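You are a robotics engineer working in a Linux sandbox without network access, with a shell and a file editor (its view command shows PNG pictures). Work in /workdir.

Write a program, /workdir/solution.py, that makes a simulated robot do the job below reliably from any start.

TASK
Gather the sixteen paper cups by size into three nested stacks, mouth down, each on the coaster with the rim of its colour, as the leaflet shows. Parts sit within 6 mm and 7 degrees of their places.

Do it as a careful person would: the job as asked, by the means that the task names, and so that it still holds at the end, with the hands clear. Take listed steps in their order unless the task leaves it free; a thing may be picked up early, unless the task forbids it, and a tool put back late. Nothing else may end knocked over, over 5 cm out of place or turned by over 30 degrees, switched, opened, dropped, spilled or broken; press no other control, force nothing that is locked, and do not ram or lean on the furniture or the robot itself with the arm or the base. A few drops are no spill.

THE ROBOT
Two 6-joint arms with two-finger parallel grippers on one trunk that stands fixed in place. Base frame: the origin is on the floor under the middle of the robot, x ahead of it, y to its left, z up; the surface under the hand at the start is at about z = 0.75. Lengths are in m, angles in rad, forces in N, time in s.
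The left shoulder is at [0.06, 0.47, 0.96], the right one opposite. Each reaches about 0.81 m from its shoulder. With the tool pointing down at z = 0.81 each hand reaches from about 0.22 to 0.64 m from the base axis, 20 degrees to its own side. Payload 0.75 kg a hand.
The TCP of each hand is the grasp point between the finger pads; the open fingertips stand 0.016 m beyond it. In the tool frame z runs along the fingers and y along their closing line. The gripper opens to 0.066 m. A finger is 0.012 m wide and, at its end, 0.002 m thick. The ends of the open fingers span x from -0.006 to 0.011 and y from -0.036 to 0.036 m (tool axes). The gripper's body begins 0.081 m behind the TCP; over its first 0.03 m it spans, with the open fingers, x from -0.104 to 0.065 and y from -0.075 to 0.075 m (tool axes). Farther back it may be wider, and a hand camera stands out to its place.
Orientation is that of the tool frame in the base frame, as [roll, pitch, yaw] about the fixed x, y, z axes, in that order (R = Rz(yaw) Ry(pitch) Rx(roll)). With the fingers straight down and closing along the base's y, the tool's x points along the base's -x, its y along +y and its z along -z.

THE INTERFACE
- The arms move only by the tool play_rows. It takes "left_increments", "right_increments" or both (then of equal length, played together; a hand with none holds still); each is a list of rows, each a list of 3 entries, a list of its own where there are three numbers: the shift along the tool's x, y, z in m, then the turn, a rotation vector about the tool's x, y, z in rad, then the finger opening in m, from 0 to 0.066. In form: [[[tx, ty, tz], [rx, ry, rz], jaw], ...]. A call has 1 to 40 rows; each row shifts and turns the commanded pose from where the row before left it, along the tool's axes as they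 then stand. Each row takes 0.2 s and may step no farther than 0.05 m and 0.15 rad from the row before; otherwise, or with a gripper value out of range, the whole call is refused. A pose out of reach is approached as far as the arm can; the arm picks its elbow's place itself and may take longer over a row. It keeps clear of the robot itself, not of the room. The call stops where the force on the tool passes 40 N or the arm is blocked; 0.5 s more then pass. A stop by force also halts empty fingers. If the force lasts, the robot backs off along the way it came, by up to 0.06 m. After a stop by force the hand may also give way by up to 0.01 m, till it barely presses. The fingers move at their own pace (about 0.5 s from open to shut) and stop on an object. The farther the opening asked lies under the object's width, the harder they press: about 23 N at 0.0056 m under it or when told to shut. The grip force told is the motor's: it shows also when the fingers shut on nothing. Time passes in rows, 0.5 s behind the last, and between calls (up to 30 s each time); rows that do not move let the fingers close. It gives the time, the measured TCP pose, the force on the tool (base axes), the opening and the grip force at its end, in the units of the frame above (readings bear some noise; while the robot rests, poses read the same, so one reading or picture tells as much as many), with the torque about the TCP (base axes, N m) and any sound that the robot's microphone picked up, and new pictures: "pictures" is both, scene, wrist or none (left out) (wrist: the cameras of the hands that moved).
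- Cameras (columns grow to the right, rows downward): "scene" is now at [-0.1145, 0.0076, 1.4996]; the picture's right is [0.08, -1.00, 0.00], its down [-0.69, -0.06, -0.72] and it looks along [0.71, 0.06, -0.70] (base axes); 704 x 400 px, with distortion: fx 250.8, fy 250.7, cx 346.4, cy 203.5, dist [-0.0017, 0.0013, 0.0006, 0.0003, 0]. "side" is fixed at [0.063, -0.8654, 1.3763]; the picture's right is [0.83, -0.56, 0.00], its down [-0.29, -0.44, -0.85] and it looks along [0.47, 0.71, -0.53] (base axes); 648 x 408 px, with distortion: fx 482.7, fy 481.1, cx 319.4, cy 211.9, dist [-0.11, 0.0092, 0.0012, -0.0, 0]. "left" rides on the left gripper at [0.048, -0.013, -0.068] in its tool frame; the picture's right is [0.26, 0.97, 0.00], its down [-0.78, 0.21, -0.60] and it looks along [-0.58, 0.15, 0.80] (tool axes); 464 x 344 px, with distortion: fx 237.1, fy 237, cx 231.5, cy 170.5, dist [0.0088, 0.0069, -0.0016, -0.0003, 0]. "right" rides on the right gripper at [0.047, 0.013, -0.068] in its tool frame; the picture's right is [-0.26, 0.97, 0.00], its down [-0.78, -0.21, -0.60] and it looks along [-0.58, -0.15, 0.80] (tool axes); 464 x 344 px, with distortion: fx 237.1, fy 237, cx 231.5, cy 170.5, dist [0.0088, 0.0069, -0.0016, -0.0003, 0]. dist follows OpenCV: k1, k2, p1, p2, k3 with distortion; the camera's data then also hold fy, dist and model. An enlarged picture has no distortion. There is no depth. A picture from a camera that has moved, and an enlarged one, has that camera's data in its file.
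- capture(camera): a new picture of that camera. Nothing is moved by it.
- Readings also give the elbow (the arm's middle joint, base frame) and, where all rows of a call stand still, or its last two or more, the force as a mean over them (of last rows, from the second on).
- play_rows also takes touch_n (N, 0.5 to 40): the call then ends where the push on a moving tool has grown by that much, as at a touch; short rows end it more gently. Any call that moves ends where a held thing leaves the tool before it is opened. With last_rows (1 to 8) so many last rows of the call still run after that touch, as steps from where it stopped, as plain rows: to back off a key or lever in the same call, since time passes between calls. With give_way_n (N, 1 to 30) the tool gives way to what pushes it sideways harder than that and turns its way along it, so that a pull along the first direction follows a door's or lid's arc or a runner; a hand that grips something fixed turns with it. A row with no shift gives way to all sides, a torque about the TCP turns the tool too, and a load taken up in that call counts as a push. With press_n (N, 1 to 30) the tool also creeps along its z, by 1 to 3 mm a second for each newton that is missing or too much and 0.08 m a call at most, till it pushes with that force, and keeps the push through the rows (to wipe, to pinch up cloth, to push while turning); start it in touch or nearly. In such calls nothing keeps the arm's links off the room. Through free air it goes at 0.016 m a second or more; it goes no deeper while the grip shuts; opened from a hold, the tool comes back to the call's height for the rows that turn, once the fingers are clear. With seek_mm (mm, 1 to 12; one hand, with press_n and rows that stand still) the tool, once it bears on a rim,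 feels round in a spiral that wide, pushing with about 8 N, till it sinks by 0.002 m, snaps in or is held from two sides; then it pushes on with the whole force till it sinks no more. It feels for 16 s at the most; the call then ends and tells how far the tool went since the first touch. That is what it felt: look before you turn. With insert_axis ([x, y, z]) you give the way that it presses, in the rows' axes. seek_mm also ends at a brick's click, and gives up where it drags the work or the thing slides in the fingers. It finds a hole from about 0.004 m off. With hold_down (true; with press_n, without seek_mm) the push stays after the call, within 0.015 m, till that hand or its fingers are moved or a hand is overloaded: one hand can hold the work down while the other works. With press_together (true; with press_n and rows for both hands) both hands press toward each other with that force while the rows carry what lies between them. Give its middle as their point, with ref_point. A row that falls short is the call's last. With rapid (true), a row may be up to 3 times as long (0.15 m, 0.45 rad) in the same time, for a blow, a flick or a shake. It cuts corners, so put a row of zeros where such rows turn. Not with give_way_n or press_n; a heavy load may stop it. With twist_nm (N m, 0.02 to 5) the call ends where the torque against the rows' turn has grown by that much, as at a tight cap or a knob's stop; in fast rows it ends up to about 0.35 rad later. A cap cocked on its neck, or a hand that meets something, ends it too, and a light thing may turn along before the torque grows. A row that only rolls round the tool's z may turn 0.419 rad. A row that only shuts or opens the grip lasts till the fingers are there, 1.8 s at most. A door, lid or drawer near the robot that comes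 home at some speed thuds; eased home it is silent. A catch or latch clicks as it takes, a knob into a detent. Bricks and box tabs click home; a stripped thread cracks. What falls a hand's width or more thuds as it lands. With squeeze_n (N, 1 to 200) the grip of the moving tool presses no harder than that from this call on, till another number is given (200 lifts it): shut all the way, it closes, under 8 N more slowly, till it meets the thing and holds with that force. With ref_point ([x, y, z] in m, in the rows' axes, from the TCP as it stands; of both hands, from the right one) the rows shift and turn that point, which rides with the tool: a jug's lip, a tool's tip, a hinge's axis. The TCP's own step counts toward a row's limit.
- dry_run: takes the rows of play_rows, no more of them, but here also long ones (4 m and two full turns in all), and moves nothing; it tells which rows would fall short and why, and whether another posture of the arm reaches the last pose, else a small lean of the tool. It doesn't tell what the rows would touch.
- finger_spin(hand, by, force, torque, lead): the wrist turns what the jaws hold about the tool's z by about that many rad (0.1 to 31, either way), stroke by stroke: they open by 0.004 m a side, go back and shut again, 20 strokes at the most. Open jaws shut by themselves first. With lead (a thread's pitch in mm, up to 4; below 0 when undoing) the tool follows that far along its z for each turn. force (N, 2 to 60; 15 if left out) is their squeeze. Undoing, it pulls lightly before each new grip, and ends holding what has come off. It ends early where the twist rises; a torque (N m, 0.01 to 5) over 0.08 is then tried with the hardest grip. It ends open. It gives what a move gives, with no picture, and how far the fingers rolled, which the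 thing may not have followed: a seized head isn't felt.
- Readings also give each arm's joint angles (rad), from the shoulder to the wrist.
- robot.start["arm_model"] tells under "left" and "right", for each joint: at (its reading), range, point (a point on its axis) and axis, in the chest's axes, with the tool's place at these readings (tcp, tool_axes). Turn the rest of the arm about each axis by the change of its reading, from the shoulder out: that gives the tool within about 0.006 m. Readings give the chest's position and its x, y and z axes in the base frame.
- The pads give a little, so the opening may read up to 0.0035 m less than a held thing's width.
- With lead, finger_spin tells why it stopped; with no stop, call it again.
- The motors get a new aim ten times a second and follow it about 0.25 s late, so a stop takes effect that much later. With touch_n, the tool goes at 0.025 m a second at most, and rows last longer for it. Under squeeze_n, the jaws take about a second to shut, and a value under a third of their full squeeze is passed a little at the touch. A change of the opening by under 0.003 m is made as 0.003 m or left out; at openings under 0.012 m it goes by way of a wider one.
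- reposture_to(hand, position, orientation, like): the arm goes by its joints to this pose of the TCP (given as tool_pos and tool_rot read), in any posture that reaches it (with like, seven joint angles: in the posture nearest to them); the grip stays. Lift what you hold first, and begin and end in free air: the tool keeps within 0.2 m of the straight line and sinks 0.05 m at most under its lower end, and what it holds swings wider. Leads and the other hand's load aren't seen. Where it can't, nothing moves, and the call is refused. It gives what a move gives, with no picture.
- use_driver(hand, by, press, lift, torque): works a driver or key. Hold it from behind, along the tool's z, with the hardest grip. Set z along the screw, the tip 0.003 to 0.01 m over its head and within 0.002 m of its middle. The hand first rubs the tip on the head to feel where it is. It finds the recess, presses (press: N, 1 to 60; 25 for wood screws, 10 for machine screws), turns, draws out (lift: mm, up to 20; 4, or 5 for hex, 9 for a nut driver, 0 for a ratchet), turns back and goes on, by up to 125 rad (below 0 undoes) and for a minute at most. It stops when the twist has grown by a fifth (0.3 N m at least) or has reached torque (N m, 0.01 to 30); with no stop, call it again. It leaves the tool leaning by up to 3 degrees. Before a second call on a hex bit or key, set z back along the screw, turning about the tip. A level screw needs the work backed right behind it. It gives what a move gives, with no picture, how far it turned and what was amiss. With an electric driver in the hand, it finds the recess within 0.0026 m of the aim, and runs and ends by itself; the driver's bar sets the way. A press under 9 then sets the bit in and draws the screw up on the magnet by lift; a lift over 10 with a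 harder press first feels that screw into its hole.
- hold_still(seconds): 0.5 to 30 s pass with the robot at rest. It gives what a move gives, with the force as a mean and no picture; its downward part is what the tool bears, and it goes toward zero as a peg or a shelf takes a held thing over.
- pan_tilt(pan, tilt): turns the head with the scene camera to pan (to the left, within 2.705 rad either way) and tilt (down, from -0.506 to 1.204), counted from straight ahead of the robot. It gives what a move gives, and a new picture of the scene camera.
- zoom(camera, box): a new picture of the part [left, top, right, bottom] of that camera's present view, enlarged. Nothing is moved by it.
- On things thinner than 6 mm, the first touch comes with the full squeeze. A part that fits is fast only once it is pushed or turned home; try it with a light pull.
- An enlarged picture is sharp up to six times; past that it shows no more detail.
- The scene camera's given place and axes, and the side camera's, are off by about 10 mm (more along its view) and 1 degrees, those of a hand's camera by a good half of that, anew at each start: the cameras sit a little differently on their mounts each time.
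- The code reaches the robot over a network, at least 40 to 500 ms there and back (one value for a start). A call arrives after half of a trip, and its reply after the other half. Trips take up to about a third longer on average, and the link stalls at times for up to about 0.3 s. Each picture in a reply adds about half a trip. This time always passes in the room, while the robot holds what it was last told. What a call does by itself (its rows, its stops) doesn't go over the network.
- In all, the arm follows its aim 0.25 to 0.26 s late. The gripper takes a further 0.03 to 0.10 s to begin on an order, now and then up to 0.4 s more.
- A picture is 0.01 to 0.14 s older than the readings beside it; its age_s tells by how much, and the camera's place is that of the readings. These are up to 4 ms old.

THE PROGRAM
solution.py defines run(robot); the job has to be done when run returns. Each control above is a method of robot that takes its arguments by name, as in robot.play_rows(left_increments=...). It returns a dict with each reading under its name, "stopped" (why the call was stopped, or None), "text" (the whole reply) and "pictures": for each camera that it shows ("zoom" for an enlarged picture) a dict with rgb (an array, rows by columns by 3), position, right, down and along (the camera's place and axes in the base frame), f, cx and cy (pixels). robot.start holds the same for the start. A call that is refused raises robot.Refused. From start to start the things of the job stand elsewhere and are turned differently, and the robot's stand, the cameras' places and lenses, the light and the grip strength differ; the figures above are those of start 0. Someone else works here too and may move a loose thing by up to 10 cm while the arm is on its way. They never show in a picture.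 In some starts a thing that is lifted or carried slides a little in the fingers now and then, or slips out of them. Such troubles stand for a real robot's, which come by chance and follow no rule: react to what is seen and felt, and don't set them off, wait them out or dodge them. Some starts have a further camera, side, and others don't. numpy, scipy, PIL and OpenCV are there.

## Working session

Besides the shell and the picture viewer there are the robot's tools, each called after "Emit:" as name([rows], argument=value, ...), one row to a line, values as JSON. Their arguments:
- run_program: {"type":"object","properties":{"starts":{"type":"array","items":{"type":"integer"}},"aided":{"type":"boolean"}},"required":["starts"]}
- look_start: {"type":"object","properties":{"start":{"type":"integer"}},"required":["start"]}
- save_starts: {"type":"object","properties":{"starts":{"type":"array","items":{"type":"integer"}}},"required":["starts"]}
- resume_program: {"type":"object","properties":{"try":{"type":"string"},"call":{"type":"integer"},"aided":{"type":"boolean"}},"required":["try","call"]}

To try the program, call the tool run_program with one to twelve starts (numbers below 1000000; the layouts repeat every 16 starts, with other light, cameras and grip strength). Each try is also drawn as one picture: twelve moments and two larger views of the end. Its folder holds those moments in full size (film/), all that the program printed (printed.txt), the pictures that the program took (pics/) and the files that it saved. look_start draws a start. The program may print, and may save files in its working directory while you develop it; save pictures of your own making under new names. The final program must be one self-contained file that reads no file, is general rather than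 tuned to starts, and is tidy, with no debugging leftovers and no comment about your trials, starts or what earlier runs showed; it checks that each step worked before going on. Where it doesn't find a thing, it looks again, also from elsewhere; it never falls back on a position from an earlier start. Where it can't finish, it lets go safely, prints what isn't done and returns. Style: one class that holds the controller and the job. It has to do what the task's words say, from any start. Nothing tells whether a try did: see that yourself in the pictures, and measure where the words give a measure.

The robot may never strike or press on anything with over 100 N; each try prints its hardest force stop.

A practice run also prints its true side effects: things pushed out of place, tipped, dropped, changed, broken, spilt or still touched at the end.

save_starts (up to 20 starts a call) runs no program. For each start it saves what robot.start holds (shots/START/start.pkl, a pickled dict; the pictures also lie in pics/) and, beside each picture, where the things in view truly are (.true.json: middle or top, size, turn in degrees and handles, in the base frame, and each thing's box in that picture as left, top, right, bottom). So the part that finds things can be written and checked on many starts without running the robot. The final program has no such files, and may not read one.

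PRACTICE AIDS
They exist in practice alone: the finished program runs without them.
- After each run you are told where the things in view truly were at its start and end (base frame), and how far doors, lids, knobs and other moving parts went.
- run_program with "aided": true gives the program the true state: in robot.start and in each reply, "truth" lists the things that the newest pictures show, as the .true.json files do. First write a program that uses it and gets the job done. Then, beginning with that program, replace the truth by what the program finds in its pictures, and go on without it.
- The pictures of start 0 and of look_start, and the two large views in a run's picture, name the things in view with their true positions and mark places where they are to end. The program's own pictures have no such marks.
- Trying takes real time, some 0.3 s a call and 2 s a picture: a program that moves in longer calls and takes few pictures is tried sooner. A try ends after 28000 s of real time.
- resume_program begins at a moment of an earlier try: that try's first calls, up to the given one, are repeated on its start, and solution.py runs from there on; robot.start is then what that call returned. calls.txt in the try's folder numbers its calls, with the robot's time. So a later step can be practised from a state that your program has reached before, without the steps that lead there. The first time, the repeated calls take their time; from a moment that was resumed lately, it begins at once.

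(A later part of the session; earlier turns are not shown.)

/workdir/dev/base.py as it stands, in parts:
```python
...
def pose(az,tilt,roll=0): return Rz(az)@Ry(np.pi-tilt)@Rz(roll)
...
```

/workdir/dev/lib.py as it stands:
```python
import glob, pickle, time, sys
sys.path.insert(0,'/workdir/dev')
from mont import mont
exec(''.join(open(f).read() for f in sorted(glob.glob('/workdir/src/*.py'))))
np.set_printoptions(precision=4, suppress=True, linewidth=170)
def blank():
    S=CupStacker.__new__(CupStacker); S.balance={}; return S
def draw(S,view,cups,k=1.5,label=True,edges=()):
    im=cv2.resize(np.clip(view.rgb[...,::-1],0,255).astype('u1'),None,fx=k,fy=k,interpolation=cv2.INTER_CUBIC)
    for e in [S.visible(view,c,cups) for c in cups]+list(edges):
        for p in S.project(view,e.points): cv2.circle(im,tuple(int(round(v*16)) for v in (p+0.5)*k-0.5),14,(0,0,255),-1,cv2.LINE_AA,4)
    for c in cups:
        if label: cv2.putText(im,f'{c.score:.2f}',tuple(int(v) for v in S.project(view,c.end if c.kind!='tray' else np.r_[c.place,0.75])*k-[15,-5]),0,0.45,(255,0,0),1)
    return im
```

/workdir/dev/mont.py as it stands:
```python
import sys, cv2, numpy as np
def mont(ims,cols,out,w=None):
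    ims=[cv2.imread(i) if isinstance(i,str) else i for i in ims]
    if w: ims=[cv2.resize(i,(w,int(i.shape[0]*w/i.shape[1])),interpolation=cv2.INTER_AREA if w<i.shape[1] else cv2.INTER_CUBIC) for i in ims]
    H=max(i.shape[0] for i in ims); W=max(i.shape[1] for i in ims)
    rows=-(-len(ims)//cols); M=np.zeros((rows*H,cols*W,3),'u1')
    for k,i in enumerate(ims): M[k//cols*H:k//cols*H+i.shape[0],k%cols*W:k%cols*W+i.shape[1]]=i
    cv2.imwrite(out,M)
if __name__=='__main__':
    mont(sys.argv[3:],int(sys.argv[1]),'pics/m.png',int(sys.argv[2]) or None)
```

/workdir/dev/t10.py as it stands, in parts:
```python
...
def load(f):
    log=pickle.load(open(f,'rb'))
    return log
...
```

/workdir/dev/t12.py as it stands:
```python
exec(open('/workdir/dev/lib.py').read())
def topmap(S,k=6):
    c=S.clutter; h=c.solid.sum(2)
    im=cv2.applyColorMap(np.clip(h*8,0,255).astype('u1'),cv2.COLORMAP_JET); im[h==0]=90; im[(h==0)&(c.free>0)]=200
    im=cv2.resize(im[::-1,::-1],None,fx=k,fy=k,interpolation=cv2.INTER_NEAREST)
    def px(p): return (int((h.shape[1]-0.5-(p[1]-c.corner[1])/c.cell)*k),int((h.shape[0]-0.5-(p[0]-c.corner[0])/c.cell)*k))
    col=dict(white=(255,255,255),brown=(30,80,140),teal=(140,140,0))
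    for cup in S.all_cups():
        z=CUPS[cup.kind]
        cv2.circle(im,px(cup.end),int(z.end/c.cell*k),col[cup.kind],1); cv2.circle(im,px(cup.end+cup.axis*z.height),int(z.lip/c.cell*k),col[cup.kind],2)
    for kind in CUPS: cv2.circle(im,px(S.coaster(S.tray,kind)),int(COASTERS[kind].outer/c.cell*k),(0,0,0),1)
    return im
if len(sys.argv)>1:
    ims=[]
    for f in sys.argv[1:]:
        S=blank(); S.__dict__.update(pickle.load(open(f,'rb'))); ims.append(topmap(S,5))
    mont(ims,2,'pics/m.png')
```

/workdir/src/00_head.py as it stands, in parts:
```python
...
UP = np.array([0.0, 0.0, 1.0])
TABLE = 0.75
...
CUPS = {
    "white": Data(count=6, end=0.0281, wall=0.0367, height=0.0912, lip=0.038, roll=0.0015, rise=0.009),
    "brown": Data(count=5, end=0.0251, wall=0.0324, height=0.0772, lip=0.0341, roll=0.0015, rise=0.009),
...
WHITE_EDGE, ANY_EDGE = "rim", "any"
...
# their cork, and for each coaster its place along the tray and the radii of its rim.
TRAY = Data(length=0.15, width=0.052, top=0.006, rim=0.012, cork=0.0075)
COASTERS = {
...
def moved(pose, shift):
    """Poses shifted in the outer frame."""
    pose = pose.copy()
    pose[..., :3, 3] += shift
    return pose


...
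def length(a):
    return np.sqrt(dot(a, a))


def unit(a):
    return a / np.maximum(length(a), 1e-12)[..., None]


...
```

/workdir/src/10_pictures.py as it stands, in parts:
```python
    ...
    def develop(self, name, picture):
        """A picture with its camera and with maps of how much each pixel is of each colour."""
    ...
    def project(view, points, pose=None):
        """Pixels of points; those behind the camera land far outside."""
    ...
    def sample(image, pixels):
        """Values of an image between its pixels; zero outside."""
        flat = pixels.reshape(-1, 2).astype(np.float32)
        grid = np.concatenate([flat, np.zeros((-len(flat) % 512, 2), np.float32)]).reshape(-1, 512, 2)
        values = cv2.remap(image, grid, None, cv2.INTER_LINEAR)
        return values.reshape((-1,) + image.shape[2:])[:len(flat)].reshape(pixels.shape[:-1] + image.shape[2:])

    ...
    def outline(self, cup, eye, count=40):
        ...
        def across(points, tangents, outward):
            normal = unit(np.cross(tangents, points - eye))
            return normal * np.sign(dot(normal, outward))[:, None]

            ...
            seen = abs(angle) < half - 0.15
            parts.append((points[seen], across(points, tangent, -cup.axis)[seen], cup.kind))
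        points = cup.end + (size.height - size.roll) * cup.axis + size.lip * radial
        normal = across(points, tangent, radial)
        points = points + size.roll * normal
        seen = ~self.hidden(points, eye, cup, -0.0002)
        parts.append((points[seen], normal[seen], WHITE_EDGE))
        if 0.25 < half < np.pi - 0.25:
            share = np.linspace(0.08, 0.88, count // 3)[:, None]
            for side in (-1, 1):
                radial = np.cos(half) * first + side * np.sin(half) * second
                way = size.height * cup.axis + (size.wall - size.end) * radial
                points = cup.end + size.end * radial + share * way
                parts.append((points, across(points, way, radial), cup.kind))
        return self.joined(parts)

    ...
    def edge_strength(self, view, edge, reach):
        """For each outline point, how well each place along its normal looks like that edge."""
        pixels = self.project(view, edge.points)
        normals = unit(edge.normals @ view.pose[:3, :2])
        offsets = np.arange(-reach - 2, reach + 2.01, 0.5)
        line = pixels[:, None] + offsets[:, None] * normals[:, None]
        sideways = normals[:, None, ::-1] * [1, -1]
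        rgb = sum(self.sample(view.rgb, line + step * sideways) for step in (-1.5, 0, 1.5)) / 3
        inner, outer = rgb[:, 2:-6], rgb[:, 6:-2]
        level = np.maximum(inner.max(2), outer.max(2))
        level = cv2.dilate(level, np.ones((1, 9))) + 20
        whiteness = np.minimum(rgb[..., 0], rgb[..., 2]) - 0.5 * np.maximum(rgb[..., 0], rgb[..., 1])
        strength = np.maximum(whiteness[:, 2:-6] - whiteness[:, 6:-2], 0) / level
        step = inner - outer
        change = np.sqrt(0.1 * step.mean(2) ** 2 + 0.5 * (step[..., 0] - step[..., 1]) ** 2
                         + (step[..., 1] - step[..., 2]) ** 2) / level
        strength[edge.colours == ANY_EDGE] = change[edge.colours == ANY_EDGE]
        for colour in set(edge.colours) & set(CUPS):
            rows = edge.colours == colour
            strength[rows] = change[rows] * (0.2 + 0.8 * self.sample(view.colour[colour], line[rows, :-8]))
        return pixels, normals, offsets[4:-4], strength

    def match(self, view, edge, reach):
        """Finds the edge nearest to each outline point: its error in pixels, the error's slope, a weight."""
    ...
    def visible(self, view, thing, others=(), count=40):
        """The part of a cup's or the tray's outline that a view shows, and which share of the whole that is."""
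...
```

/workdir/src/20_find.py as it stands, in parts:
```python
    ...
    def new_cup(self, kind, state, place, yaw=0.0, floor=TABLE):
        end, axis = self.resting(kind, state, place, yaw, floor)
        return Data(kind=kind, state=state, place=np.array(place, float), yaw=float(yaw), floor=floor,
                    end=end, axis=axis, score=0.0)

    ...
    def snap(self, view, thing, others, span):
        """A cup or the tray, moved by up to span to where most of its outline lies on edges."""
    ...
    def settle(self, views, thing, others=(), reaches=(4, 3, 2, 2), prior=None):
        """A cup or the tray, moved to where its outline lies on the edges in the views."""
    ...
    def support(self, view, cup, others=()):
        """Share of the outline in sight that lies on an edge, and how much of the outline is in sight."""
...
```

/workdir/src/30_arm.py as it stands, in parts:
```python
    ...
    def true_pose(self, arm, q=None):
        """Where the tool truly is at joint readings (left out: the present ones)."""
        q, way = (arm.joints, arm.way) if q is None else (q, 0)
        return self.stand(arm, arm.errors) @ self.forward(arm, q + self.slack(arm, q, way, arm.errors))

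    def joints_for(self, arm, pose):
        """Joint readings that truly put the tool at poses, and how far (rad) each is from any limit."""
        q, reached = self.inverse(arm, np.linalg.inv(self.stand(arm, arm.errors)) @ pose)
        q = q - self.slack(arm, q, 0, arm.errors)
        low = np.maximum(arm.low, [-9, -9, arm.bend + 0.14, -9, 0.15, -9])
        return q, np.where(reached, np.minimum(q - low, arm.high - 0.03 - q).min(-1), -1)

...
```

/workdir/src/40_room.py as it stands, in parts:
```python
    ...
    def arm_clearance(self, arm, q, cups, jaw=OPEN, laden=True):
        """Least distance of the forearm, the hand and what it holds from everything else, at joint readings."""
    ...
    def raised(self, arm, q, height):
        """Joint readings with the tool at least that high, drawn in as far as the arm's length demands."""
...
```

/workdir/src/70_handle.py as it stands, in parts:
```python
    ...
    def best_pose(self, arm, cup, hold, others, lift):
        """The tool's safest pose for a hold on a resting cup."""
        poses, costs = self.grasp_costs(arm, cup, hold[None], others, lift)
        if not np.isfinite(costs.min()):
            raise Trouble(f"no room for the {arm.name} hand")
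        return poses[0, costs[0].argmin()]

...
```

View /workdir/runs/014_start0/film.png

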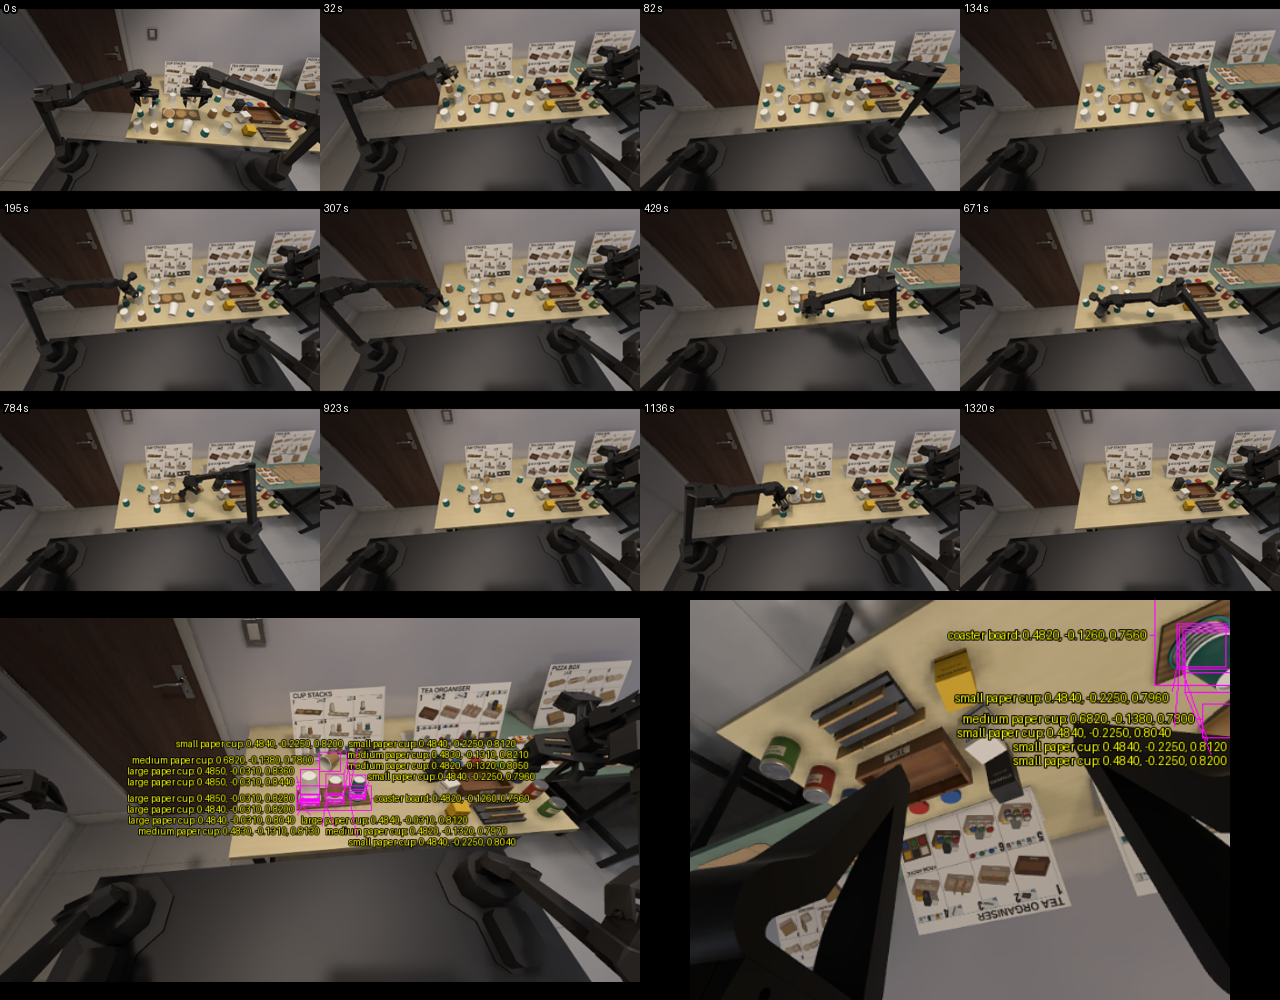

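```bash
cd /workdir; for s in 0 3 6 9; do echo == $s; grep -v "^   #" runs/014_start$s/printed.txt | cut -c1-130 | grep -B1 -A1 -E "TROUBLE|STUCK|missing"; done; grep -A14 -E "brown (side|up)" runs/014_start0/printed.txt | cut -c1-170 | tail -60; du -sh runs/014_start0; df -h . | tail -1
```

```text
== 0
brown side [ 0.66 -0.21] right lean -135/14 cost 4.66 -> side [ 0.54 -0.4 ] 300
TROUBLE the brown cup is not where it was
brown side [ 0.66 -0.21] right lean -135/7 cost 5.16 -> side [ 0.54 -0.4 ] 300
TROUBLE the brown cup is not where it was
brown side [ 0.66 -0.21] right lean -120/7 cost 5.54 -> side [ 0.54 -0.4 ] 270
TROUBLE no clear way for the right arm
STUCK
teal down [ 0.68 -0.47] right lean -15/14 cost 0.33 -> seat
== 3
brown side [ 0.61 -0.09] right lean -135/14 cost 5.20 -> side [ 0.47 -0.31] 270
TROUBLE the brown cup is not where it was
brown side [ 0.61 -0.09] right lean -135/7 cost 5.36 -> side [ 0.47 -0.31] 270
TROUBLE the brown cup is not where it was
brown side [ 0.61 -0.09] right lean -120/7 cost 5.60 -> side [ 0.47 -0.3 ] 270
== 6
brown side [ 0.63 -0.03] right lean -135/7 cost 7.01 -> side [ 0.41 -0.2 ] 300
TROUBLE the brown cup is not where it was
brown side [ 0.63 -0.03] right lean 135/7 cost 8.35 -> side [ 0.41 -0.2 ] 300
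== 9
teal down [ 0.66 -0.47] right lean 0/14 cost 0.29 -> seat
TROUBLE the teal cup is not where it was
teal down [ 0.35 -0.03] right lean 0/14 cost 0.29 -> seat
brown up [ 0.52 -0.49] right lean -135/14 cost 4.11 -> side [ 0.54 -0.4 ] 300
   #91 t=736 sight d=[-1.9 -1.7 -0.3] dyaw=0.0 fits=[[0.59, 0.85], [0.92, 0.63]]
   #92 t=739 sight d=[0.6 0.5 0.5] dyaw=0.0 fits=[[0.97, 0.65], [0.16, 0.65]]
   #93 t=743 at grasp
   #94 t=749 held sq=0.94 d=[-0.1 -0.1 -1. ] turn=[-0.  -0.5 -0. ] slid=0.7 agreement=0.79
   #95 t=755 held sq=0.94 d=[-0.6  0.3 -0.3] turn=[-0.2  0.1 -0.2] slid=0.9 agreement=0.69
   #96 t=758 held sq=0.94 d=[-0.6 -0.3 -0.5] turn=[ 0.1 -0.1  0.1] slid=0.6 agreement=0.67
   #97 t=761 held sq=0.94 d=[ 0.   0.1 -0.1] turn=[-0.  -0.3 -0. ] slid=0.4 agreement=0.6
   #98 t=765 held sq=0.94 d=[ 0.7 -0.3  0.4] turn=[-0.   0.3 -0. ] slid=0.6 agreement=0.6
   #99 t=776 placed d=[-0.5 -2.3  0.2] dyaw=-0.5 fits=[[0.34, 0.85], [0.83, 1.0]] info=floor 0.0001 axis [ 0.4874 -0.8625  0.1361] off [  40.5 -266.5]
brown side [ 0.54 -0.4 ] right lean -60/14 cost 1.06 -> seat
   #100 t=784 sight d=[ 0.4 -1.6 -0.4] dyaw=0.1 fits=[[0.9, 0.71], [0.78, 0.45]]
   #101 t=788 sight d=[-0.2  0.6 -0.1] dyaw=0.0 fits=[[0.94, 0.73], [0.41, 0.27]]
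   #102 t=791 at grasp
   #103 t=797 held sq=0.96 d=[-0.2  0.1  0.7] turn=[ 0.   0.3 -0. ] slid=0.3 agreement=0.86
   #104 t=804 held sq=0.95 d=[ 0.8 -0.8 -2.6] turn=[-0.2 -1.4  0.3] slid=1.0 agreement=0.67
   #105 t=807 held sq=0.96 d=[1.1 0.3 0.5] turn=[-0.   0.1  0.1] slid=1.3 agreement=0.87
   #106 t=815 held sq=0.96 d=[-0.7 -0.1  0.5] turn=[-0.  -0.1  0. ] slid=0.9 agreement=0.88
   #107 t=820 held sq=0.96 d=[ 0.4 -0.5 -0.6] turn=[-0. -0.  0.] slid=0.8 agreement=0.8
   #108 t=830 placed d=[ 0.6  0.  -1.2] dyaw=0.0 fits=[[0.88, 0.69], [0.96, 1.0]] info=floor 0.0328 axis [ 0.0014  0.0025 -1.    ] off [-0.7 -2.2]
brown side [ 0.66 -0.21] right lean -135/14 cost 4.66 -> side [ 0.54 -0.4 ] 300
   #109 t=846 sight d=[ 1.3 -1.4 -0.6] dyaw=0.5 fits=[[0.36, 0.88], [0.56, 0.46]]
TROUBLE the brown cup is not where it was
brown side [ 0.66 -0.21] right lean -135/7 cost 5.16 -> side [ 0.54 -0.4 ] 300
   #110 t=872 sight d=[ 1.5 -1.2 -1.1] dyaw=0.6 fits=[[0.38, 0.86], [0.72, 0.52]]
   #111 t=875 sight d=[ 1.6 -0.2  0.4] dyaw=0.4 fits=[[0.24, 0.81], [0.44, 0.41]]
TROUBLE the brown cup is not where it was
brown side [ 0.66 -0.21] right lean -120/7 cost 5.54 -> side [ 0.54 -0.4 ] 270
   #112 t=899 sight d=[ 1.1 -0.5 -1.1] dyaw=0.0 fits=[[0.85, 0.85], [0.85, 0.83]]
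   #113 t=904 sight d=[ 0.2 -0.   0.5] dyaw=0.1 fits=[[0.78, 0.83], [0.8, 0.82]]
   #114 t=911 at grasp
   #115 t=916 held sq=0.97 d=[-1.1  0.5  0.6] turn=[-0.   0.4 -0.1] slid=1.4 agreement=0.5
TROUBLE no clear way for the right arm
STUCK
teal down [ 0.68 -0.47] right lean -15/14 cost 0.33 -> seat
   #116 t=932 sight d=[-0.5 -0.6  0.6] dyaw=0.0 fits=[[0.87, 1.0], [0.95, 0.9]]
   #117 t=935 sight d=[-0.1  0.5 -0.7] dyaw=0.0 fits=[[0.83, 1.0], [0.73, 0.79]]
   #118 t=942 at grasp
   #119 t=947 held sq=0.96 d=[-1.6  0.2 -0.7] turn=[-0.1 -0.4  0. ] slid=2.1 agreement=0.71
   #120 t=954 held sq=0.96 d=[0.2 0.  0.1] turn=[-0.   0.3  0. ] slid=0.5 agreement=0.77
   #121 t=958 held sq=0.96 d=[ 0.4 -0.3 -0.6] turn=[-0.   0.1  0. ] slid=0.8 agreement=0.81
   #122 t=961 held sq=0.96 d=[-0.   0.1 -0. ] turn=[ 0.1 -0.1 -0. ] slid=0.1 agreement=0.86
149M	runs/014_start0
/dev/vda        252G  3.4G   78G   5% /
```

```bash
cd /workdir && cat >> dev/lib.py <<'EOF'
def notes(run):
    out={}
    with open(f'/workdir/runs/{run}/notes.pkl','rb') as f:
        while True:
            try: n=pickle.load(f)
            except EOFError: break
            out[n.n]=n
    return out
def unpack(S,v):
    """Rebuild a logged view."""
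    rgb=cv2.imdecode(v.rgb,1).astype(np.float32)
    blur=cv2.GaussianBlur; cv2.GaussianBlur=lambda a,*k: a
    S.balance[v.name]=np.ones(3,np.float32)
    w=S.develop(v.name,dict(rgb=rgb,right=v.pose[:3,0],down=v.pose[:3,1],along=v.pose[:3,2],position=v.pose[:3,3],f=v.f[0],fy=v.f[1],cx=v.centre[0],cy=v.centre[1],dist=v.dist))
    cv2.GaussianBlur=blur
    w.covered=cv2.imdecode(v.covered,0).astype(np.float32)
    return w
def state(run,name='state.pkl'):
    S=blank(); S.__dict__.update(pickle.load(open(f'/workdir/runs/{run}/{name}','rb'))); S.note=lambda *a,**k:None; return S
def show(S,v,cup,others,k=1.3,text=''):
    im=cv2.resize(np.clip(v.rgb[...,::-1],0,255).astype('u1'),None,fx=k,fy=k,interpolation=cv2.INTER_CUBIC)
    if cup is not None:
        others=[o for o in others if length(o.end-cup.end)>0.02 or o.kind!=cup.kind or cup.state=='held']
        e=S.visible(v,cup,others)
        if len(e.points):
            m=S.match(v,e,2.5)
            for p,w,er in zip(S.project(v,e.points),m.weight,m.error):
                cv2.circle(im,tuple(int(round(x*16)) for x in (p+0.5)*k-0.5),20,(0,255,0) if w>0.5 and abs(er)<1.3 else (0,0,255),-1,cv2.LINE_AA,4)
    cv2.putText(im,text,(4,16),0,0.55,(255,255,0),1,cv2.LINE_AA)
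    return im
EOF
cat > dev/v.py <<'EOF'
exec(open('/workdir/dev/lib.py').read())
ims=[]
for a in sys.argv[1:]:
    run,ns=a.split(':'); N=notes(run); S=blank()
    for n in map(int,ns.split(',')):
        x=N[n]
        for v in x.views:
            v=unpack(S,v); c=getattr(x,'seen',getattr(x,'cup',None))
            ims.append(show(S,v,c,x.others,400/v.size[1],f'{run[-7:]} #{n} {x.tag}')[:, :700])
mont(ims,2 if len(ims)<=6 else 4,'pics/m.png',None if len(ims)<=6 else 480)
EOF
python dev/v.py 014_start0:109,111,115
```

```text
(no output)
```

View /workdir/pics/m.png

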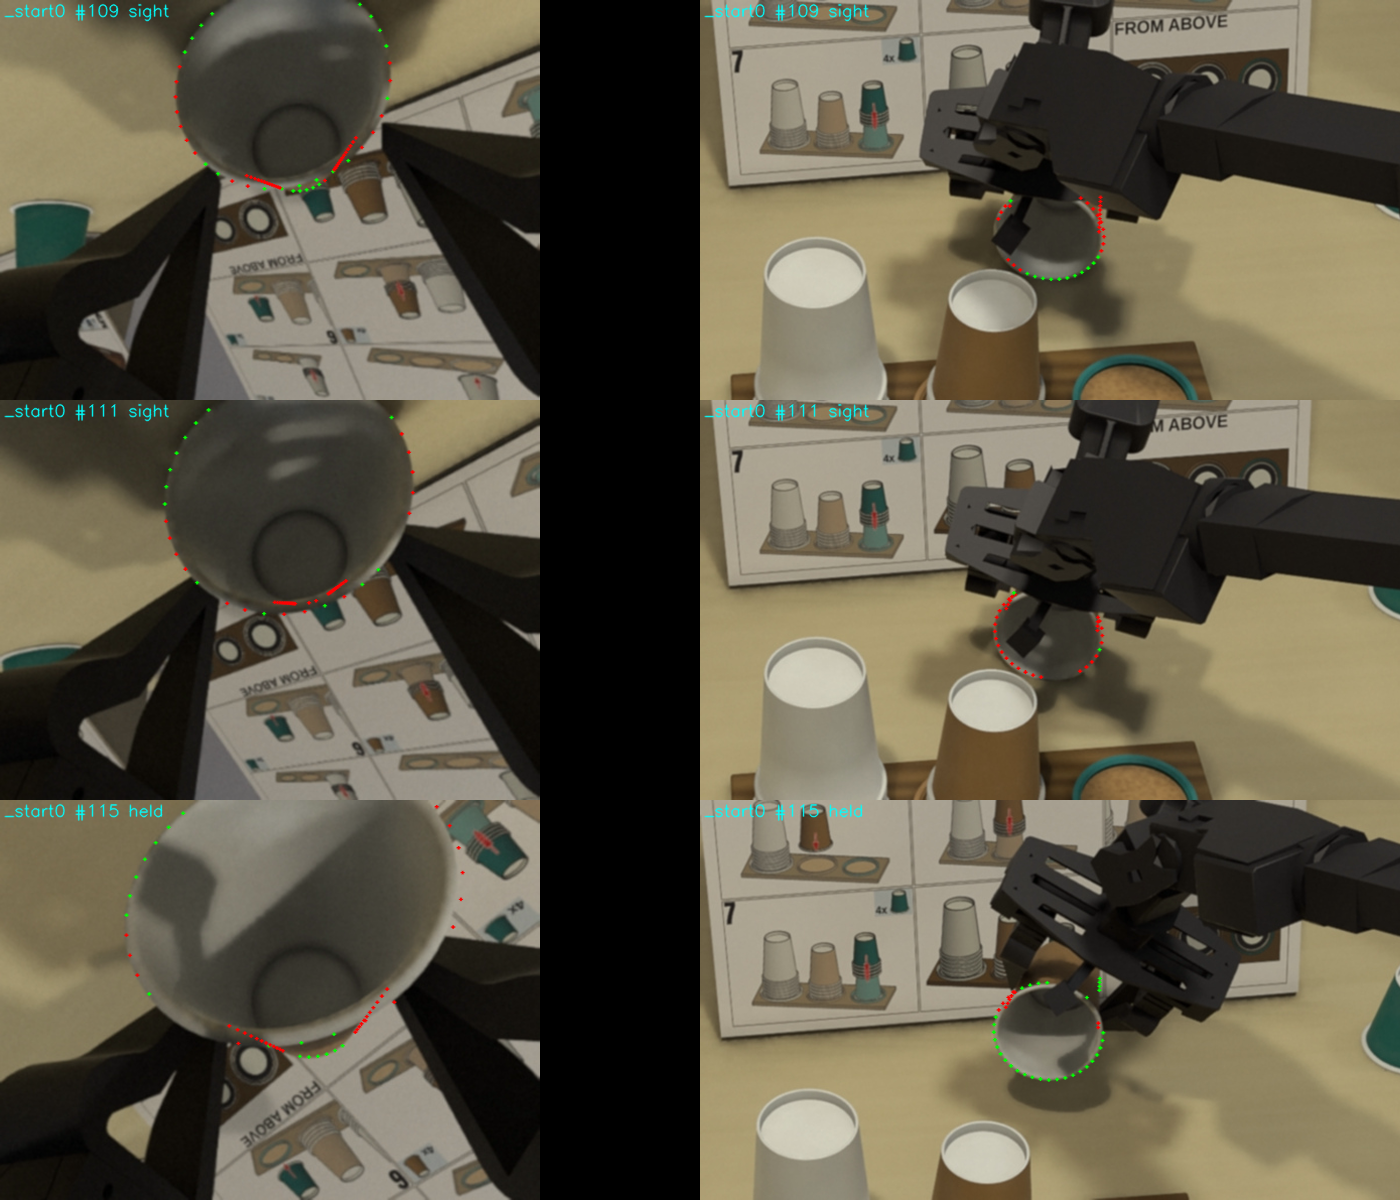

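```bash
cd /workdir && cp -r src /tmp/src_014 && python - <<'EOF'
p='src/10_pictures.py'; s=open(p).read()
s=s.replace('''            share = np.linspace(0.08, 0.88, count // 3)[:, None]
            for side in (-1, 1):
                radial = np.cos(half) * first + side * np.sin(half) * second
                way = size.height * cup.axis + (size.wall - size.end) * radial
                points = cup.end + size.end * radial + share * way
                parts.append((points, across(points, way, radial), cup.kind))
''','''            broadside = length(np.cross(cup.axis, unit(eye - cup.end)))
            share = np.linspace(0.08, 0.88, int(count / 3 * min(1, 1.4 * broadside)) + 1)[:, None]
            for side in (-1, 1):
                radial = np.cos(half) * first + side * np.sin(half) * second
                way = size.height * cup.axis + (size.wall - size.end) * radial
                points = cup.end + size.end * radial + share * way
                if along > size.height:
                    passing = points + (eye - points) * (1 - share) * size.height / (along - share * size.height)
                    points = points[length(passing - cup.end - size.height * cup.axis) > size.lip + 1.5 * size.roll]
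                parts.append((points, across(points, way, radial), cup.kind))
''')
s=s.replace('''        strength[edge.colours == ANY_EDGE] = change[edge.colours == ANY_EDGE]
''','''        grey = self.sample(view.colour["white"], line)
        strength = np.maximum(strength, 0.6 * change * (grey[:, :-8] - grey[:, 8:]))
        strength[edge.colours == ANY_EDGE] = change[edge.colours == ANY_EDGE]
''')
open(p,'w').write(s)
p='src/00_head.py'; s=open(p).read()
s=s.replace("rise=0.009","rise=0.008").replace("cork=0.0075","cork=0.008")
open(p,'w').write(s)
EOF
cat > dev/t18.py <<'EOF'
exec(open('/workdir/dev/lib.py').read())
import importlib.util
old={}; exec(''.join(open(f).read() for f in sorted(glob.glob('/tmp/src_014/*.py'))),old)
for run in sys.argv[1:]:
    N=notes(run); S=blank(); O=old['CupStacker'].__new__(old['CupStacker'])
    R=[]
    for n,x in N.items():
        if x.tag not in('sight','placed'): continue
        V=[unpack(S,v) for v in x.views]; c=x.cup
        others=[o for o in x.others if length(o.place-c.place)>0.025]
        out=[]
        for M in (O,S):
            seen=M.settle(V[:1],M.snap(V[0],c,others,0.005),others,prior=[0.003,0.003,0.002,0.04*(c.state=='side')+1e-5,1e-5])
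            s2=M.settle(V[1:],c,others)
            out+=[M.support(V[0],seen,others)[0],M.support(V[1],s2,others)[0],seen.end,s2.end]
        R.append([out[0],out[4],out[1],out[5],length(out[2]-out[6]),length(out[3]-out[7])])
        if out[4]<0.6 or R[-1][4]>0.0008: print(run,n,x.tag,c.kind,c.state,np.round(R[-1],4))
    print(np.mean(R,0),np.percentile(R,5,0))
EOF
export OMP_NUM_THREADS=1; python dev/t18.py 014_start0 014_start3 > /tmp/a.txt & python dev/t18.py 014_start6 014_start9; wait; cat /tmp/a.txt
```

```text
014_start6 99 placed brown side [0.3664 0.7546 0.488  0.4735 0.0011 0.0001]
014_start6 110 sight brown side [0.2947 0.5207 0.803  0.8889 0.0005 0.    ]
014_start6 157 sight teal down [0.7925 0.8946 0.9255 0.9197 0.0008 0.    ]
[0.8599 0.9094 0.8595 0.8769 0.0002 0.    ] [0.5527 0.736  0.6928 0.6942 0.     0.    ]
014_start9 64 sight brown down [0.8203 0.9097 0.9266 0.9773 0.0013 0.0001]
014_start9 65 sight brown down [0.8164 0.9042 0.9279 0.9396 0.0014 0.0001]
014_start9 127 sight teal down [0.0069 0.0076 0.0477 0.0467 0.     0.    ]
[0.8465 0.8922 0.8724 0.8854 0.0002 0.    ] [0.7511 0.8199 0.7198 0.7222 0.     0.    ]
014_start0 64 sight brown down [0.7555 0.8785 0.9023 0.9604 0.0009 0.0001]
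014_start0 65 sight brown down [0.7273 0.867  0.9049 0.9525 0.001  0.0001]
014_start0 111 sight brown side [0.2364 0.464  0.4235 0.5801 0.0003 0.001 ]
014_start0 135 sight teal down [0.7388 0.8624 0.7876 0.8005 0.0011 0.0001]
[0.8024 0.8667 0.8577 0.8741 0.0002 0.0001] [0.4116 0.7214 0.7061 0.7093 0.     0.    ]
014_start3 18 placed white down [0.7207 0.8219 0.8538 0.8538 0.0009 0.    ]
014_start3 99 placed brown side [0.6003 0.9498 0.8546 0.8572 0.0008 0.    ]
014_start3 111 sight brown side [0.2461 0.5419 0.7338 0.7706 0.0006 0.0001]
014_start3 131 sight teal down [0.6124 0.8251 0.746  0.7601 0.0009 0.    ]
014_start3 167 sight teal down [0.7345 0.8519 0.8949 0.9082 0.0009 0.    ]
[0.8139 0.8759 0.8443 0.8551 0.0002 0.    ] [0.5942 0.7218 0.6224 0.652  0.     0.    ]
```

```bash
cd /workdir && cat > dev/t19.py <<'EOF'
exec(open('/workdir/dev/lib.py').read())
run='014_start0'; N=notes(run); S=state(run); x=N[115]
S.loose=x.others; arm=S.arms[1]; arm.held=Data(kind='brown',pose=x.pose)
arm.joints=S.joints_for(arm,x.tools[1])[0]; print(arm.joints, x.tools[1])
t=S.new_cup('brown','side',[0.54,-0.4],np.radians(270))
P=S.best_pose(arm,t,np.linalg.inv(x.pose),S.loose,0.05); goal=S.joints_for(arm,moved(P,0.06*UP))[0]; print(goal)
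cups=S.loose
ends=S.arm_clearance(arm,np.array([arm.joints,goal]),cups); print(ends)
for height in TABLE+np.array([0,0.1,0.16,0.22,0.28,0.37]):
    corners=[arm.joints,S.raised(arm,arm.joints,height),S.raised(arm,goal,height),goal]
    path=np.vstack([np.linspace(a,b,int(abs(b-a).max()/0.1)+2)[1:] for a,b in zip(corners,corners[1:])])
    print(height,S.true_pose(arm,corners[1])[:3,3],(1000*S.arm_clearance(arm,path,cups)).round())
EOF
python dev/t19.py; python dev/t12.py runs/014_start0/state.pkl runs/014_start6/state.pkl
```

```text
[ 0.422   0.8481  1.1051 -0.0131  0.6343  0.8805] [[-0.8143  0.3368  0.4727  0.6664]
 [ 0.4752  0.8545  0.2099 -0.2146]
 [-0.3332  0.3956 -0.8558  0.8327]
 [ 0.      0.      0.      1.    ]]
[ 0.0167  0.545   1.57    0.4461  1.0585 -1.7811]
[0.0195 0.067 ]
0.75 [ 0.6664 -0.2146  0.8327] [20. 17. 16. 14. 14. 14. 15. 16. 18. 21. 24. 28. 32. 38. 43. 50. 57. 64. 68. 68. 70. 73. 76. 80. 80. 75. 71. 67. 67.]
0.85 [ 0.6664 -0.2146  0.85  ] [20. 17. 16. 14. 14. 14. 15. 16. 18. 21. 24. 28. 32. 38. 44. 50. 57. 64. 72. 72. 73. 76. 79. 82. 81. 76. 71. 67. 67.]
0.91 [ 0.6664 -0.2146  0.91  ] [ 18.  20.  17.  15.  14.  14.  14.  15.  16.  19.  22.  25.  30.  35.  40.  47.  54.  61.  69.  78.  87.  92.  96. 100.  95.  89.  84.  80.  76.  67.]
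0.97 [ 0.6664 -0.2146  0.97  ] [ 16.  15.  16.  20.  22.  26.  30.  34.  39.  42.  43.  45.  48.  51.  55.  60.  65.  71.  77.  79.  82.  85.  88.  92.  96. 100. 105. 111. 112. 109.  91.  80.  76.
  67.]
1.03 [ 0.6664 -0.2146  1.03  ] [ 13.   9.   7.  10.  14.  20.  22.  26.  30.  34.  38.  44.  51.  58.  62.  66.  71.  75.  77.  79.  82.  86.  90.  96. 101. 107. 113. 119. 126. 133. 136. 125. 101.
  84.  77.  67.]
1.12 [ 0.6295 -0.23    1.12  ] [ 14.  11.  10.  13.  16.  22.  31.  45.  80.  81.  82.  84.  86.  90.  94.  99. 104. 107. 110. 114. 118. 122. 127. 132. 138. 144. 150. 157. 164. 171. 178. 185. 187.
 147. 128. 111.  96.  97.  84.  78.  67.]
```

View /workdir/pics/m.png

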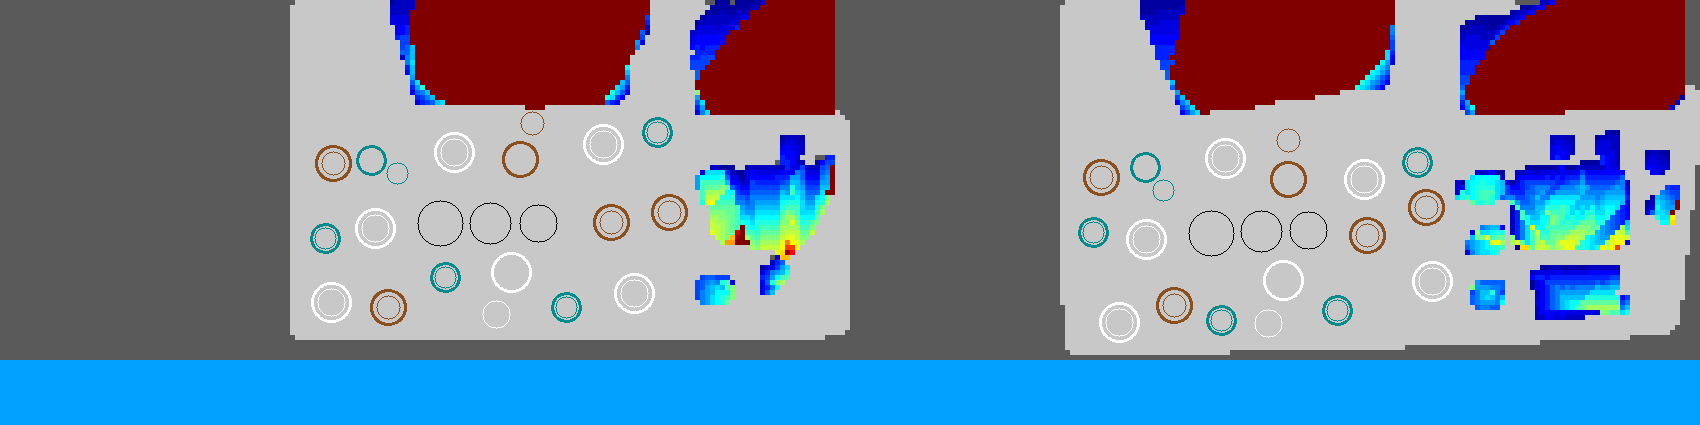

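```bash
cd /workdir && for s in 0 3 6 9; do echo == $s; awk '/->/{h=$1" "$2" "$0; sub(/.*\] /,"",h); m=$0} /placed/{ if (m ~ /seat/) {x=$0; sub(/.*info=/,"",x); split(m,a," "); sub(/cost.*/,"",m); sub(/\[.*\]/,"",m); print m, x}}' runs/014_start$s/printed.txt; done | sed 's/axis//' | cut -c1-110; grep -h "slid=" runs/014_start*/printed.txt | awk '{split($0,a,"slid="); split(a[2],b," "); if (b[1]>3.5) print}' | cut -c1-130; grep -h "agreement=" runs/014_start*/printed.txt | sed 's/.*agreement=//' | sort -n | head -20 | tr '\n' ' '
```

```text
== 0
white down  right lean -15/14  floor 0.0087  [-0.      0.0016 -1.    ] off [ 0.4 -0.5]
white down  left lean -30/14  floor 0.0152  [-0.0063  0.0034 -1.    ] off [0.7 0.1]
white down  right lean -15/14  floor 0.0240  [-0.0045  0.0017 -1.    ] off [-0.5 -0.8]
white down  left lean -30/14  floor 0.0304  [ 0.002 -0.    -1.   ] off [ 0.6 -1.1]
white down  right lean -45/14  floor 0.0415  [ 0.0027 -0.0011 -1.    ] off [ 1.4 -1.6]
white side  right lean 75/14  floor 0.0491  [ 0.0012 -0.0008 -1.    ] off [ 1.6 -1.2]
brown down  right lean -15/14  floor 0.0087  [-0.0036  0.0019 -1.    ] off [-0.4 -0.5]
brown down  right lean 0/14  floor 0.0167  [-0.0027 -0.0013 -1.    ] off [-0.7 -1.3]
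brown down  right lean -30/14  floor 0.0250  [ 0.0005 -0.0025 -1.    ] off [-1.4 -2.6]
brown side  right lean -60/14  floor 0.0328  [ 0.0014  0.0025 -1.    ] off [-0.7 -2.2]
teal down  right lean -15/14  floor 0.0087  [-0.0021 -0.0042 -1.    ] off [-0.3  0.1]
teal down  right lean -15/14  floor 0.0168  [-0.0061 -0.0003 -1.    ] off [-0.8  0.1]
teal down  right lean 0/14  floor 0.0248  [-0.0014  0.0017 -1.    ] off [-0.7 -0. ]
teal down  right lean -15/14  floor 0.0325  [-0.001   0.0004 -1.    ] off [-0.5 -0.7]
teal side  right lean 60/14  floor 0.0415  [-0.0002 -0.0009 -1.    ] off [0.1 0.3]
== 3
white down  left lean -45/14  floor 0.0093  [ 0.0047  0.0047 -1.    ] off [-1.9 -1.5]
white down  left lean -15/14  floor 0.0152  [-0.0033  0.0037 -1.    ] off [-1.5 -1.6]
white down  left lean -15/14  floor 0.0241  [-0.0012  0.0006 -1.    ] off [-2.1 -1.2]
white down  right lean -45/14  floor 0.0324  [ 0.0051  0.0001 -1.    ] off [-0.9 -1.2]
white down  right lean -45/14  floor 0.0402  [ 0.0052  0.0002 -1.    ] off [-0.5 -2. ]
white side  right lean -60/14  floor 0.0481  [ 0.0058  0.0006 -1.    ] off [ 0.3 -1.6]
brown down  right lean -15/14  floor 0.0089  [ 0.0006  0.002  -1.    ] off [-1.3  1. ]
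brown down  right lean 45/14  floor 0.0161  [-0.0003 -0.0022 -1.    ] off [-2.  -1.5]
brown down  left lean 45/14  floor 0.0242  [-0.004  -0.0006 -1.    ] off [-2.3 -0.6]
brown side  right lean -60/14  floor 0.0322  [-0.0049  0.0048 -1.    ] off [-1.2 -1. ]
brown side  right lean -60/14  floor 0.0400  [-0.0054  0.0052 -1.    ] off [-2.3 -1.5]
teal down  right lean 0/14  floor 0.0090  [ 0.0015 -0.0029 -1.    ] off [-0.5 -1.2]
teal down  right lean -15/14  floor 0.0162  [-0.0053 -0.0027 -1.    ] off [-0.6 -2.3]
teal down  right lean -30/14  floor 0.0255  [-0.0061 -0.0002 -1.    ] off [-1.1 -2.3]
teal down  right lean 0/14  floor 0.0328  [-0.0048 -0.0023 -1.    ] off [-1.  -2.8]
teal side  right lean 60/14  floor 0.0403  [-0.0015 -0.0017 -1.    ] off [ 1.1 -1.9]
== 6
white down  left lean -45/14  floor 0.0090  [-0.0016  0.0011 -1.    ] off [-1.7 -1.4]
white down  left lean 0/14  floor 0.0162  [-0.0053  0.0025 -1.    ] off [-2.5 -0.5]
white down  left lean 0/14  floor 0.0246  [-0.0021  0.0017 -1.    ] off [-3.  -0.5]
white down  right lean -45/14  floor 0.0319  [ 0.004   0.0005 -1.    ] off [-3.4  0. ]
white down  right lean -45/7  floor 0.0400  [ 0.0023  0.0029 -1.    ] off [-3.6  0.6]
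white side  left lean -60/14  floor 0.0496  [-0.0014  0.0015 -1.    ] off [-5.5  0.4]
brown down  right lean -30/14  floor 0.0095  [ 0.      0.0041 -1.    ] off [-1.  -1.6]
brown down  left lean -30/14  floor 0.0178  [-0.0042  0.0033 -1.    ] off [-2.4 -1.4]
brown down  left lean 30/14  floor 0.0247  [-0.0011 -0.002  -1.    ] off [-3.  -1.3]
brown side  right lean -75/14  floor 0.0330  [-0.002   0.0004 -1.    ] off [-2.3 -1.3]
brown side  right lean -75/14  floor 0.0389  [-0.0052 -0.0002 -1.    ] off [-0.3 -1.6]
teal down  right lean -15/14  floor 0.0085  [-0.006 -0.002 -1.   ] off [-0.6 -1.8]
teal down  right lean -15/14  floor 0.0173  [-0.0015  0.0015 -1.    ] off [-1.5 -1.8]
teal down  right lean -30/14  floor 0.0239  [-0.0067  0.0032 -1.    ] off [-2.4 -2.1]
teal down  right lean -15/14  floor 0.0320  [-0.0073  0.0004 -1.    ] off [-1.6 -2.1]
teal side  right lean 60/14  floor 0.0408  [-0.0067 -0.0005 -1.    ] off [-1.3 -2.1]
== 9
white down  right lean -45/14  floor 0.0069  [-0.0009  0.0028 -1.    ] off [ 2.  -1.6]
white down  right lean -15/14  floor 0.0158  [-0.0023  0.0001 -1.    ] off [ 1.5 -2.2]
white down  left lean -30/14  floor 0.0247  [-0.0061  0.0038 -1.    ] off [ 1.1 -1. ]
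white down  right lean -15/14  floor 0.0318  [-0.0011 -0.0002 -1.    ] off [ 1.9 -2.2]
white down  left lean -30/14  floor 0.0396  [-0.0012 -0.0001 -1.    ] off [ 0.6 -1.2]
white side  right lean 75/14  floor 0.0492  [ 0.0026 -0.0014 -1.    ] off [ 1.2 -0.5]
brown down  right lean -15/14  floor 0.0091  [-0.0024 -0.0003 -1.    ] off [-2.2 -0.5]
brown down  right lean 0/14  floor 0.0158  [-0.0036 -0.0025 -1.    ] off [-2.3 -0.7]
brown down  right lean -15/14  floor 0.0241  [-0.0059 -0.0037 -1.    ] off [-1.8 -0.8]
brown side  right lean 60/14  floor 0.0330  [ 0.0014 -0.0022 -1.    ] off [-0.3 -0.9]
brown side  right lean 60/14  floor 0.0409  [ 0.0003 -0.0001 -1.    ] off [-0.1 -0.6]
teal down  right lean 0/14  floor 0.0087  [-0.0073  0.0039 -1.    ] off [-1.9 -0.8]
teal down  right lean 0/14  floor 0.0164  [-0.0098 -0.0037 -0.9999] off [-2.4 -1.1]
teal down  right lean -15/14  floor 0.0250  [-0.0252 -0.0035 -0.9997] off [-3.1 -2.3]
teal down  right lean -15/14  floor 0.0325  [-0.0108 -0.0006 -0.9999] off [-1.8 -2.3]
teal side  right lean 60/14  floor 0.0414  [-0.0017 -0.0004 -1.    ] off [-1.2 -1.7]
   #5 t=176 held sq=0.96 d=[-3.  -0.2  3.8] turn=[ 0.2  6.7 -0.2] slid=5.8 agreement=0.88
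   #58 t=594 held sq=0.91 d=[ 5.3 -0.4 -4.7] turn=[-0.  -0.6  0.1] slid=6.3 agreement=0.76
   #59 t=603 held sq=0.90 d=[-4.7  0.8  3.7] turn=[ 0.   0.  -0.1] slid=6.0 agreement=0.89
   #85 t=816 held sq=0.91 d=[ 3.6 -0.1 -1.5] turn=[0.1 0.  0.1] slid=3.9 agreement=0.75
   #115 t=1117 held sq=0.94 d=[-4.1 -0.9  4.6] turn=[0.3 1.1 0.6] slid=5.9 agreement=0.55
   #116 t=1124 held sq=0.96 d=[ 3.3  0.  -2.9] turn=[0.4 0.2 0.7] slid=4.6 agreement=0.83
   #187 t=1688 held sq=0.89 d=[-2.9 -0.4 -0.9] turn=[ 0.1 -0.7  0.2] slid=3.7 agreement=0.67
   #58 t=565 held sq=0.93 d=[ 4.   0.  -1.5] turn=[ 0.2 -0.3 -0.4] slid=4.0 agreement=0.78
   #86 t=780 held sq=0.92 d=[-2.3 -0.1  0.9] turn=[-0.4  4.6 -0.2] slid=5.0 agreement=0.65
   #186 t=1578 held sq=0.90 d=[-4.7  0.8 -2. ] turn=[-0.2 -2.8 -0.4] slid=7.7 agreement=0.53
   #187 t=1588 held sq=0.89 d=[ 2.7 -0.1 -0.3] turn=[0.1 1.6 0.2] slid=3.7 agreement=0.69
   #104 t=802 held sq=0.89 d=[ 1.9 -0.1  6. ] turn=[-0.4 -6.8 -0.5] slid=3.7 agreement=0.84
   #153 t=1118 held sq=0.97 d=[ 1.8  1.8 -3.2] turn=[-0.   0.4  0. ] slid=4.4 agreement=0.67
0.24 0.24 0.24 0.37 0.42 0.42 0.42 0.43 0.48 0.48 0.49 0.5 0.51 0.52 0.53 0.53 0.53 0.54 0.55 0.55 
```

```bash
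cd /workdir && grep -n -E "agreement=0\.[234]" runs/014_start*/printed.txt | cut -c1-150; python dev/v.py 014_start3:58,59,115,116 014_start6:186,187
```

```text
runs/014_start3/printed.txt:96:   #86 t=832 held sq=0.90 d=[-0.7  0.3  0.1] turn=[0.1 0.1 0.1] slid=0.7 agreement=0.48
runs/014_start3/printed.txt:97:   #87 t=836 held sq=0.91 d=[-0.3  0.1  0.3] turn=[ 0.1 -0.   0.1] slid=0.4 agreement=0.48
runs/014_start3/printed.txt:98:   #88 t=846 held sq=0.90 d=[ 0.1 -0.1 -0.2] turn=[0.1 0.1 0.1] slid=0.3 agreement=0.49
runs/014_start6/printed.txt:86:   #77 t=712 held sq=0.96 d=[0.2 0.2 0.4] turn=[ 0.1 -0.1 -0.1] slid=0.5 agreement=0.42
runs/014_start6/printed.txt:87:   #78 t=719 held sq=0.96 d=[-0.1 -0.   0.1] turn=[-0.   0.1  0. ] slid=0.1 agreement=0.43
runs/014_start6/printed.txt:88:   #79 t=725 held sq=0.96 d=[ 0.1  0.  -0.1] turn=[ 0.1 -0.1 -0.1] slid=0.1 agreement=0.42
runs/014_start6/printed.txt:89:   #80 t=734 held sq=0.97 d=[ 0.6 -0.2  0.5] turn=[ 0.1 -0.1 -0.1] slid=0.9 agreement=0.42
runs/014_start9/printed.txt:126:   #113 t=869 held sq=0.91 d=[ 1.  -0.7 -0.1] turn=[-0.  -0.1 -0. ] slid=1.4 agreement=0.24
runs/014_start9/printed.txt:127:   #114 t=872 held sq=0.91 d=[ 0.2  0.7 -0.1] turn=[0.  0.1 0. ] slid=0.8 agreement=0.24
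runs/014_start9/printed.txt:128:   #115 t=877 held sq=0.91 d=[ 0.   0.2 -0. ] turn=[-0.  0. -0.] slid=0.2 agreement=0.37
runs/014_start9/printed.txt:129:   #116 t=880 held sq=0.91 d=[-0.  -0.3  0. ] turn=[-0. -0. -0.] slid=0.3 agreement=0.24
```

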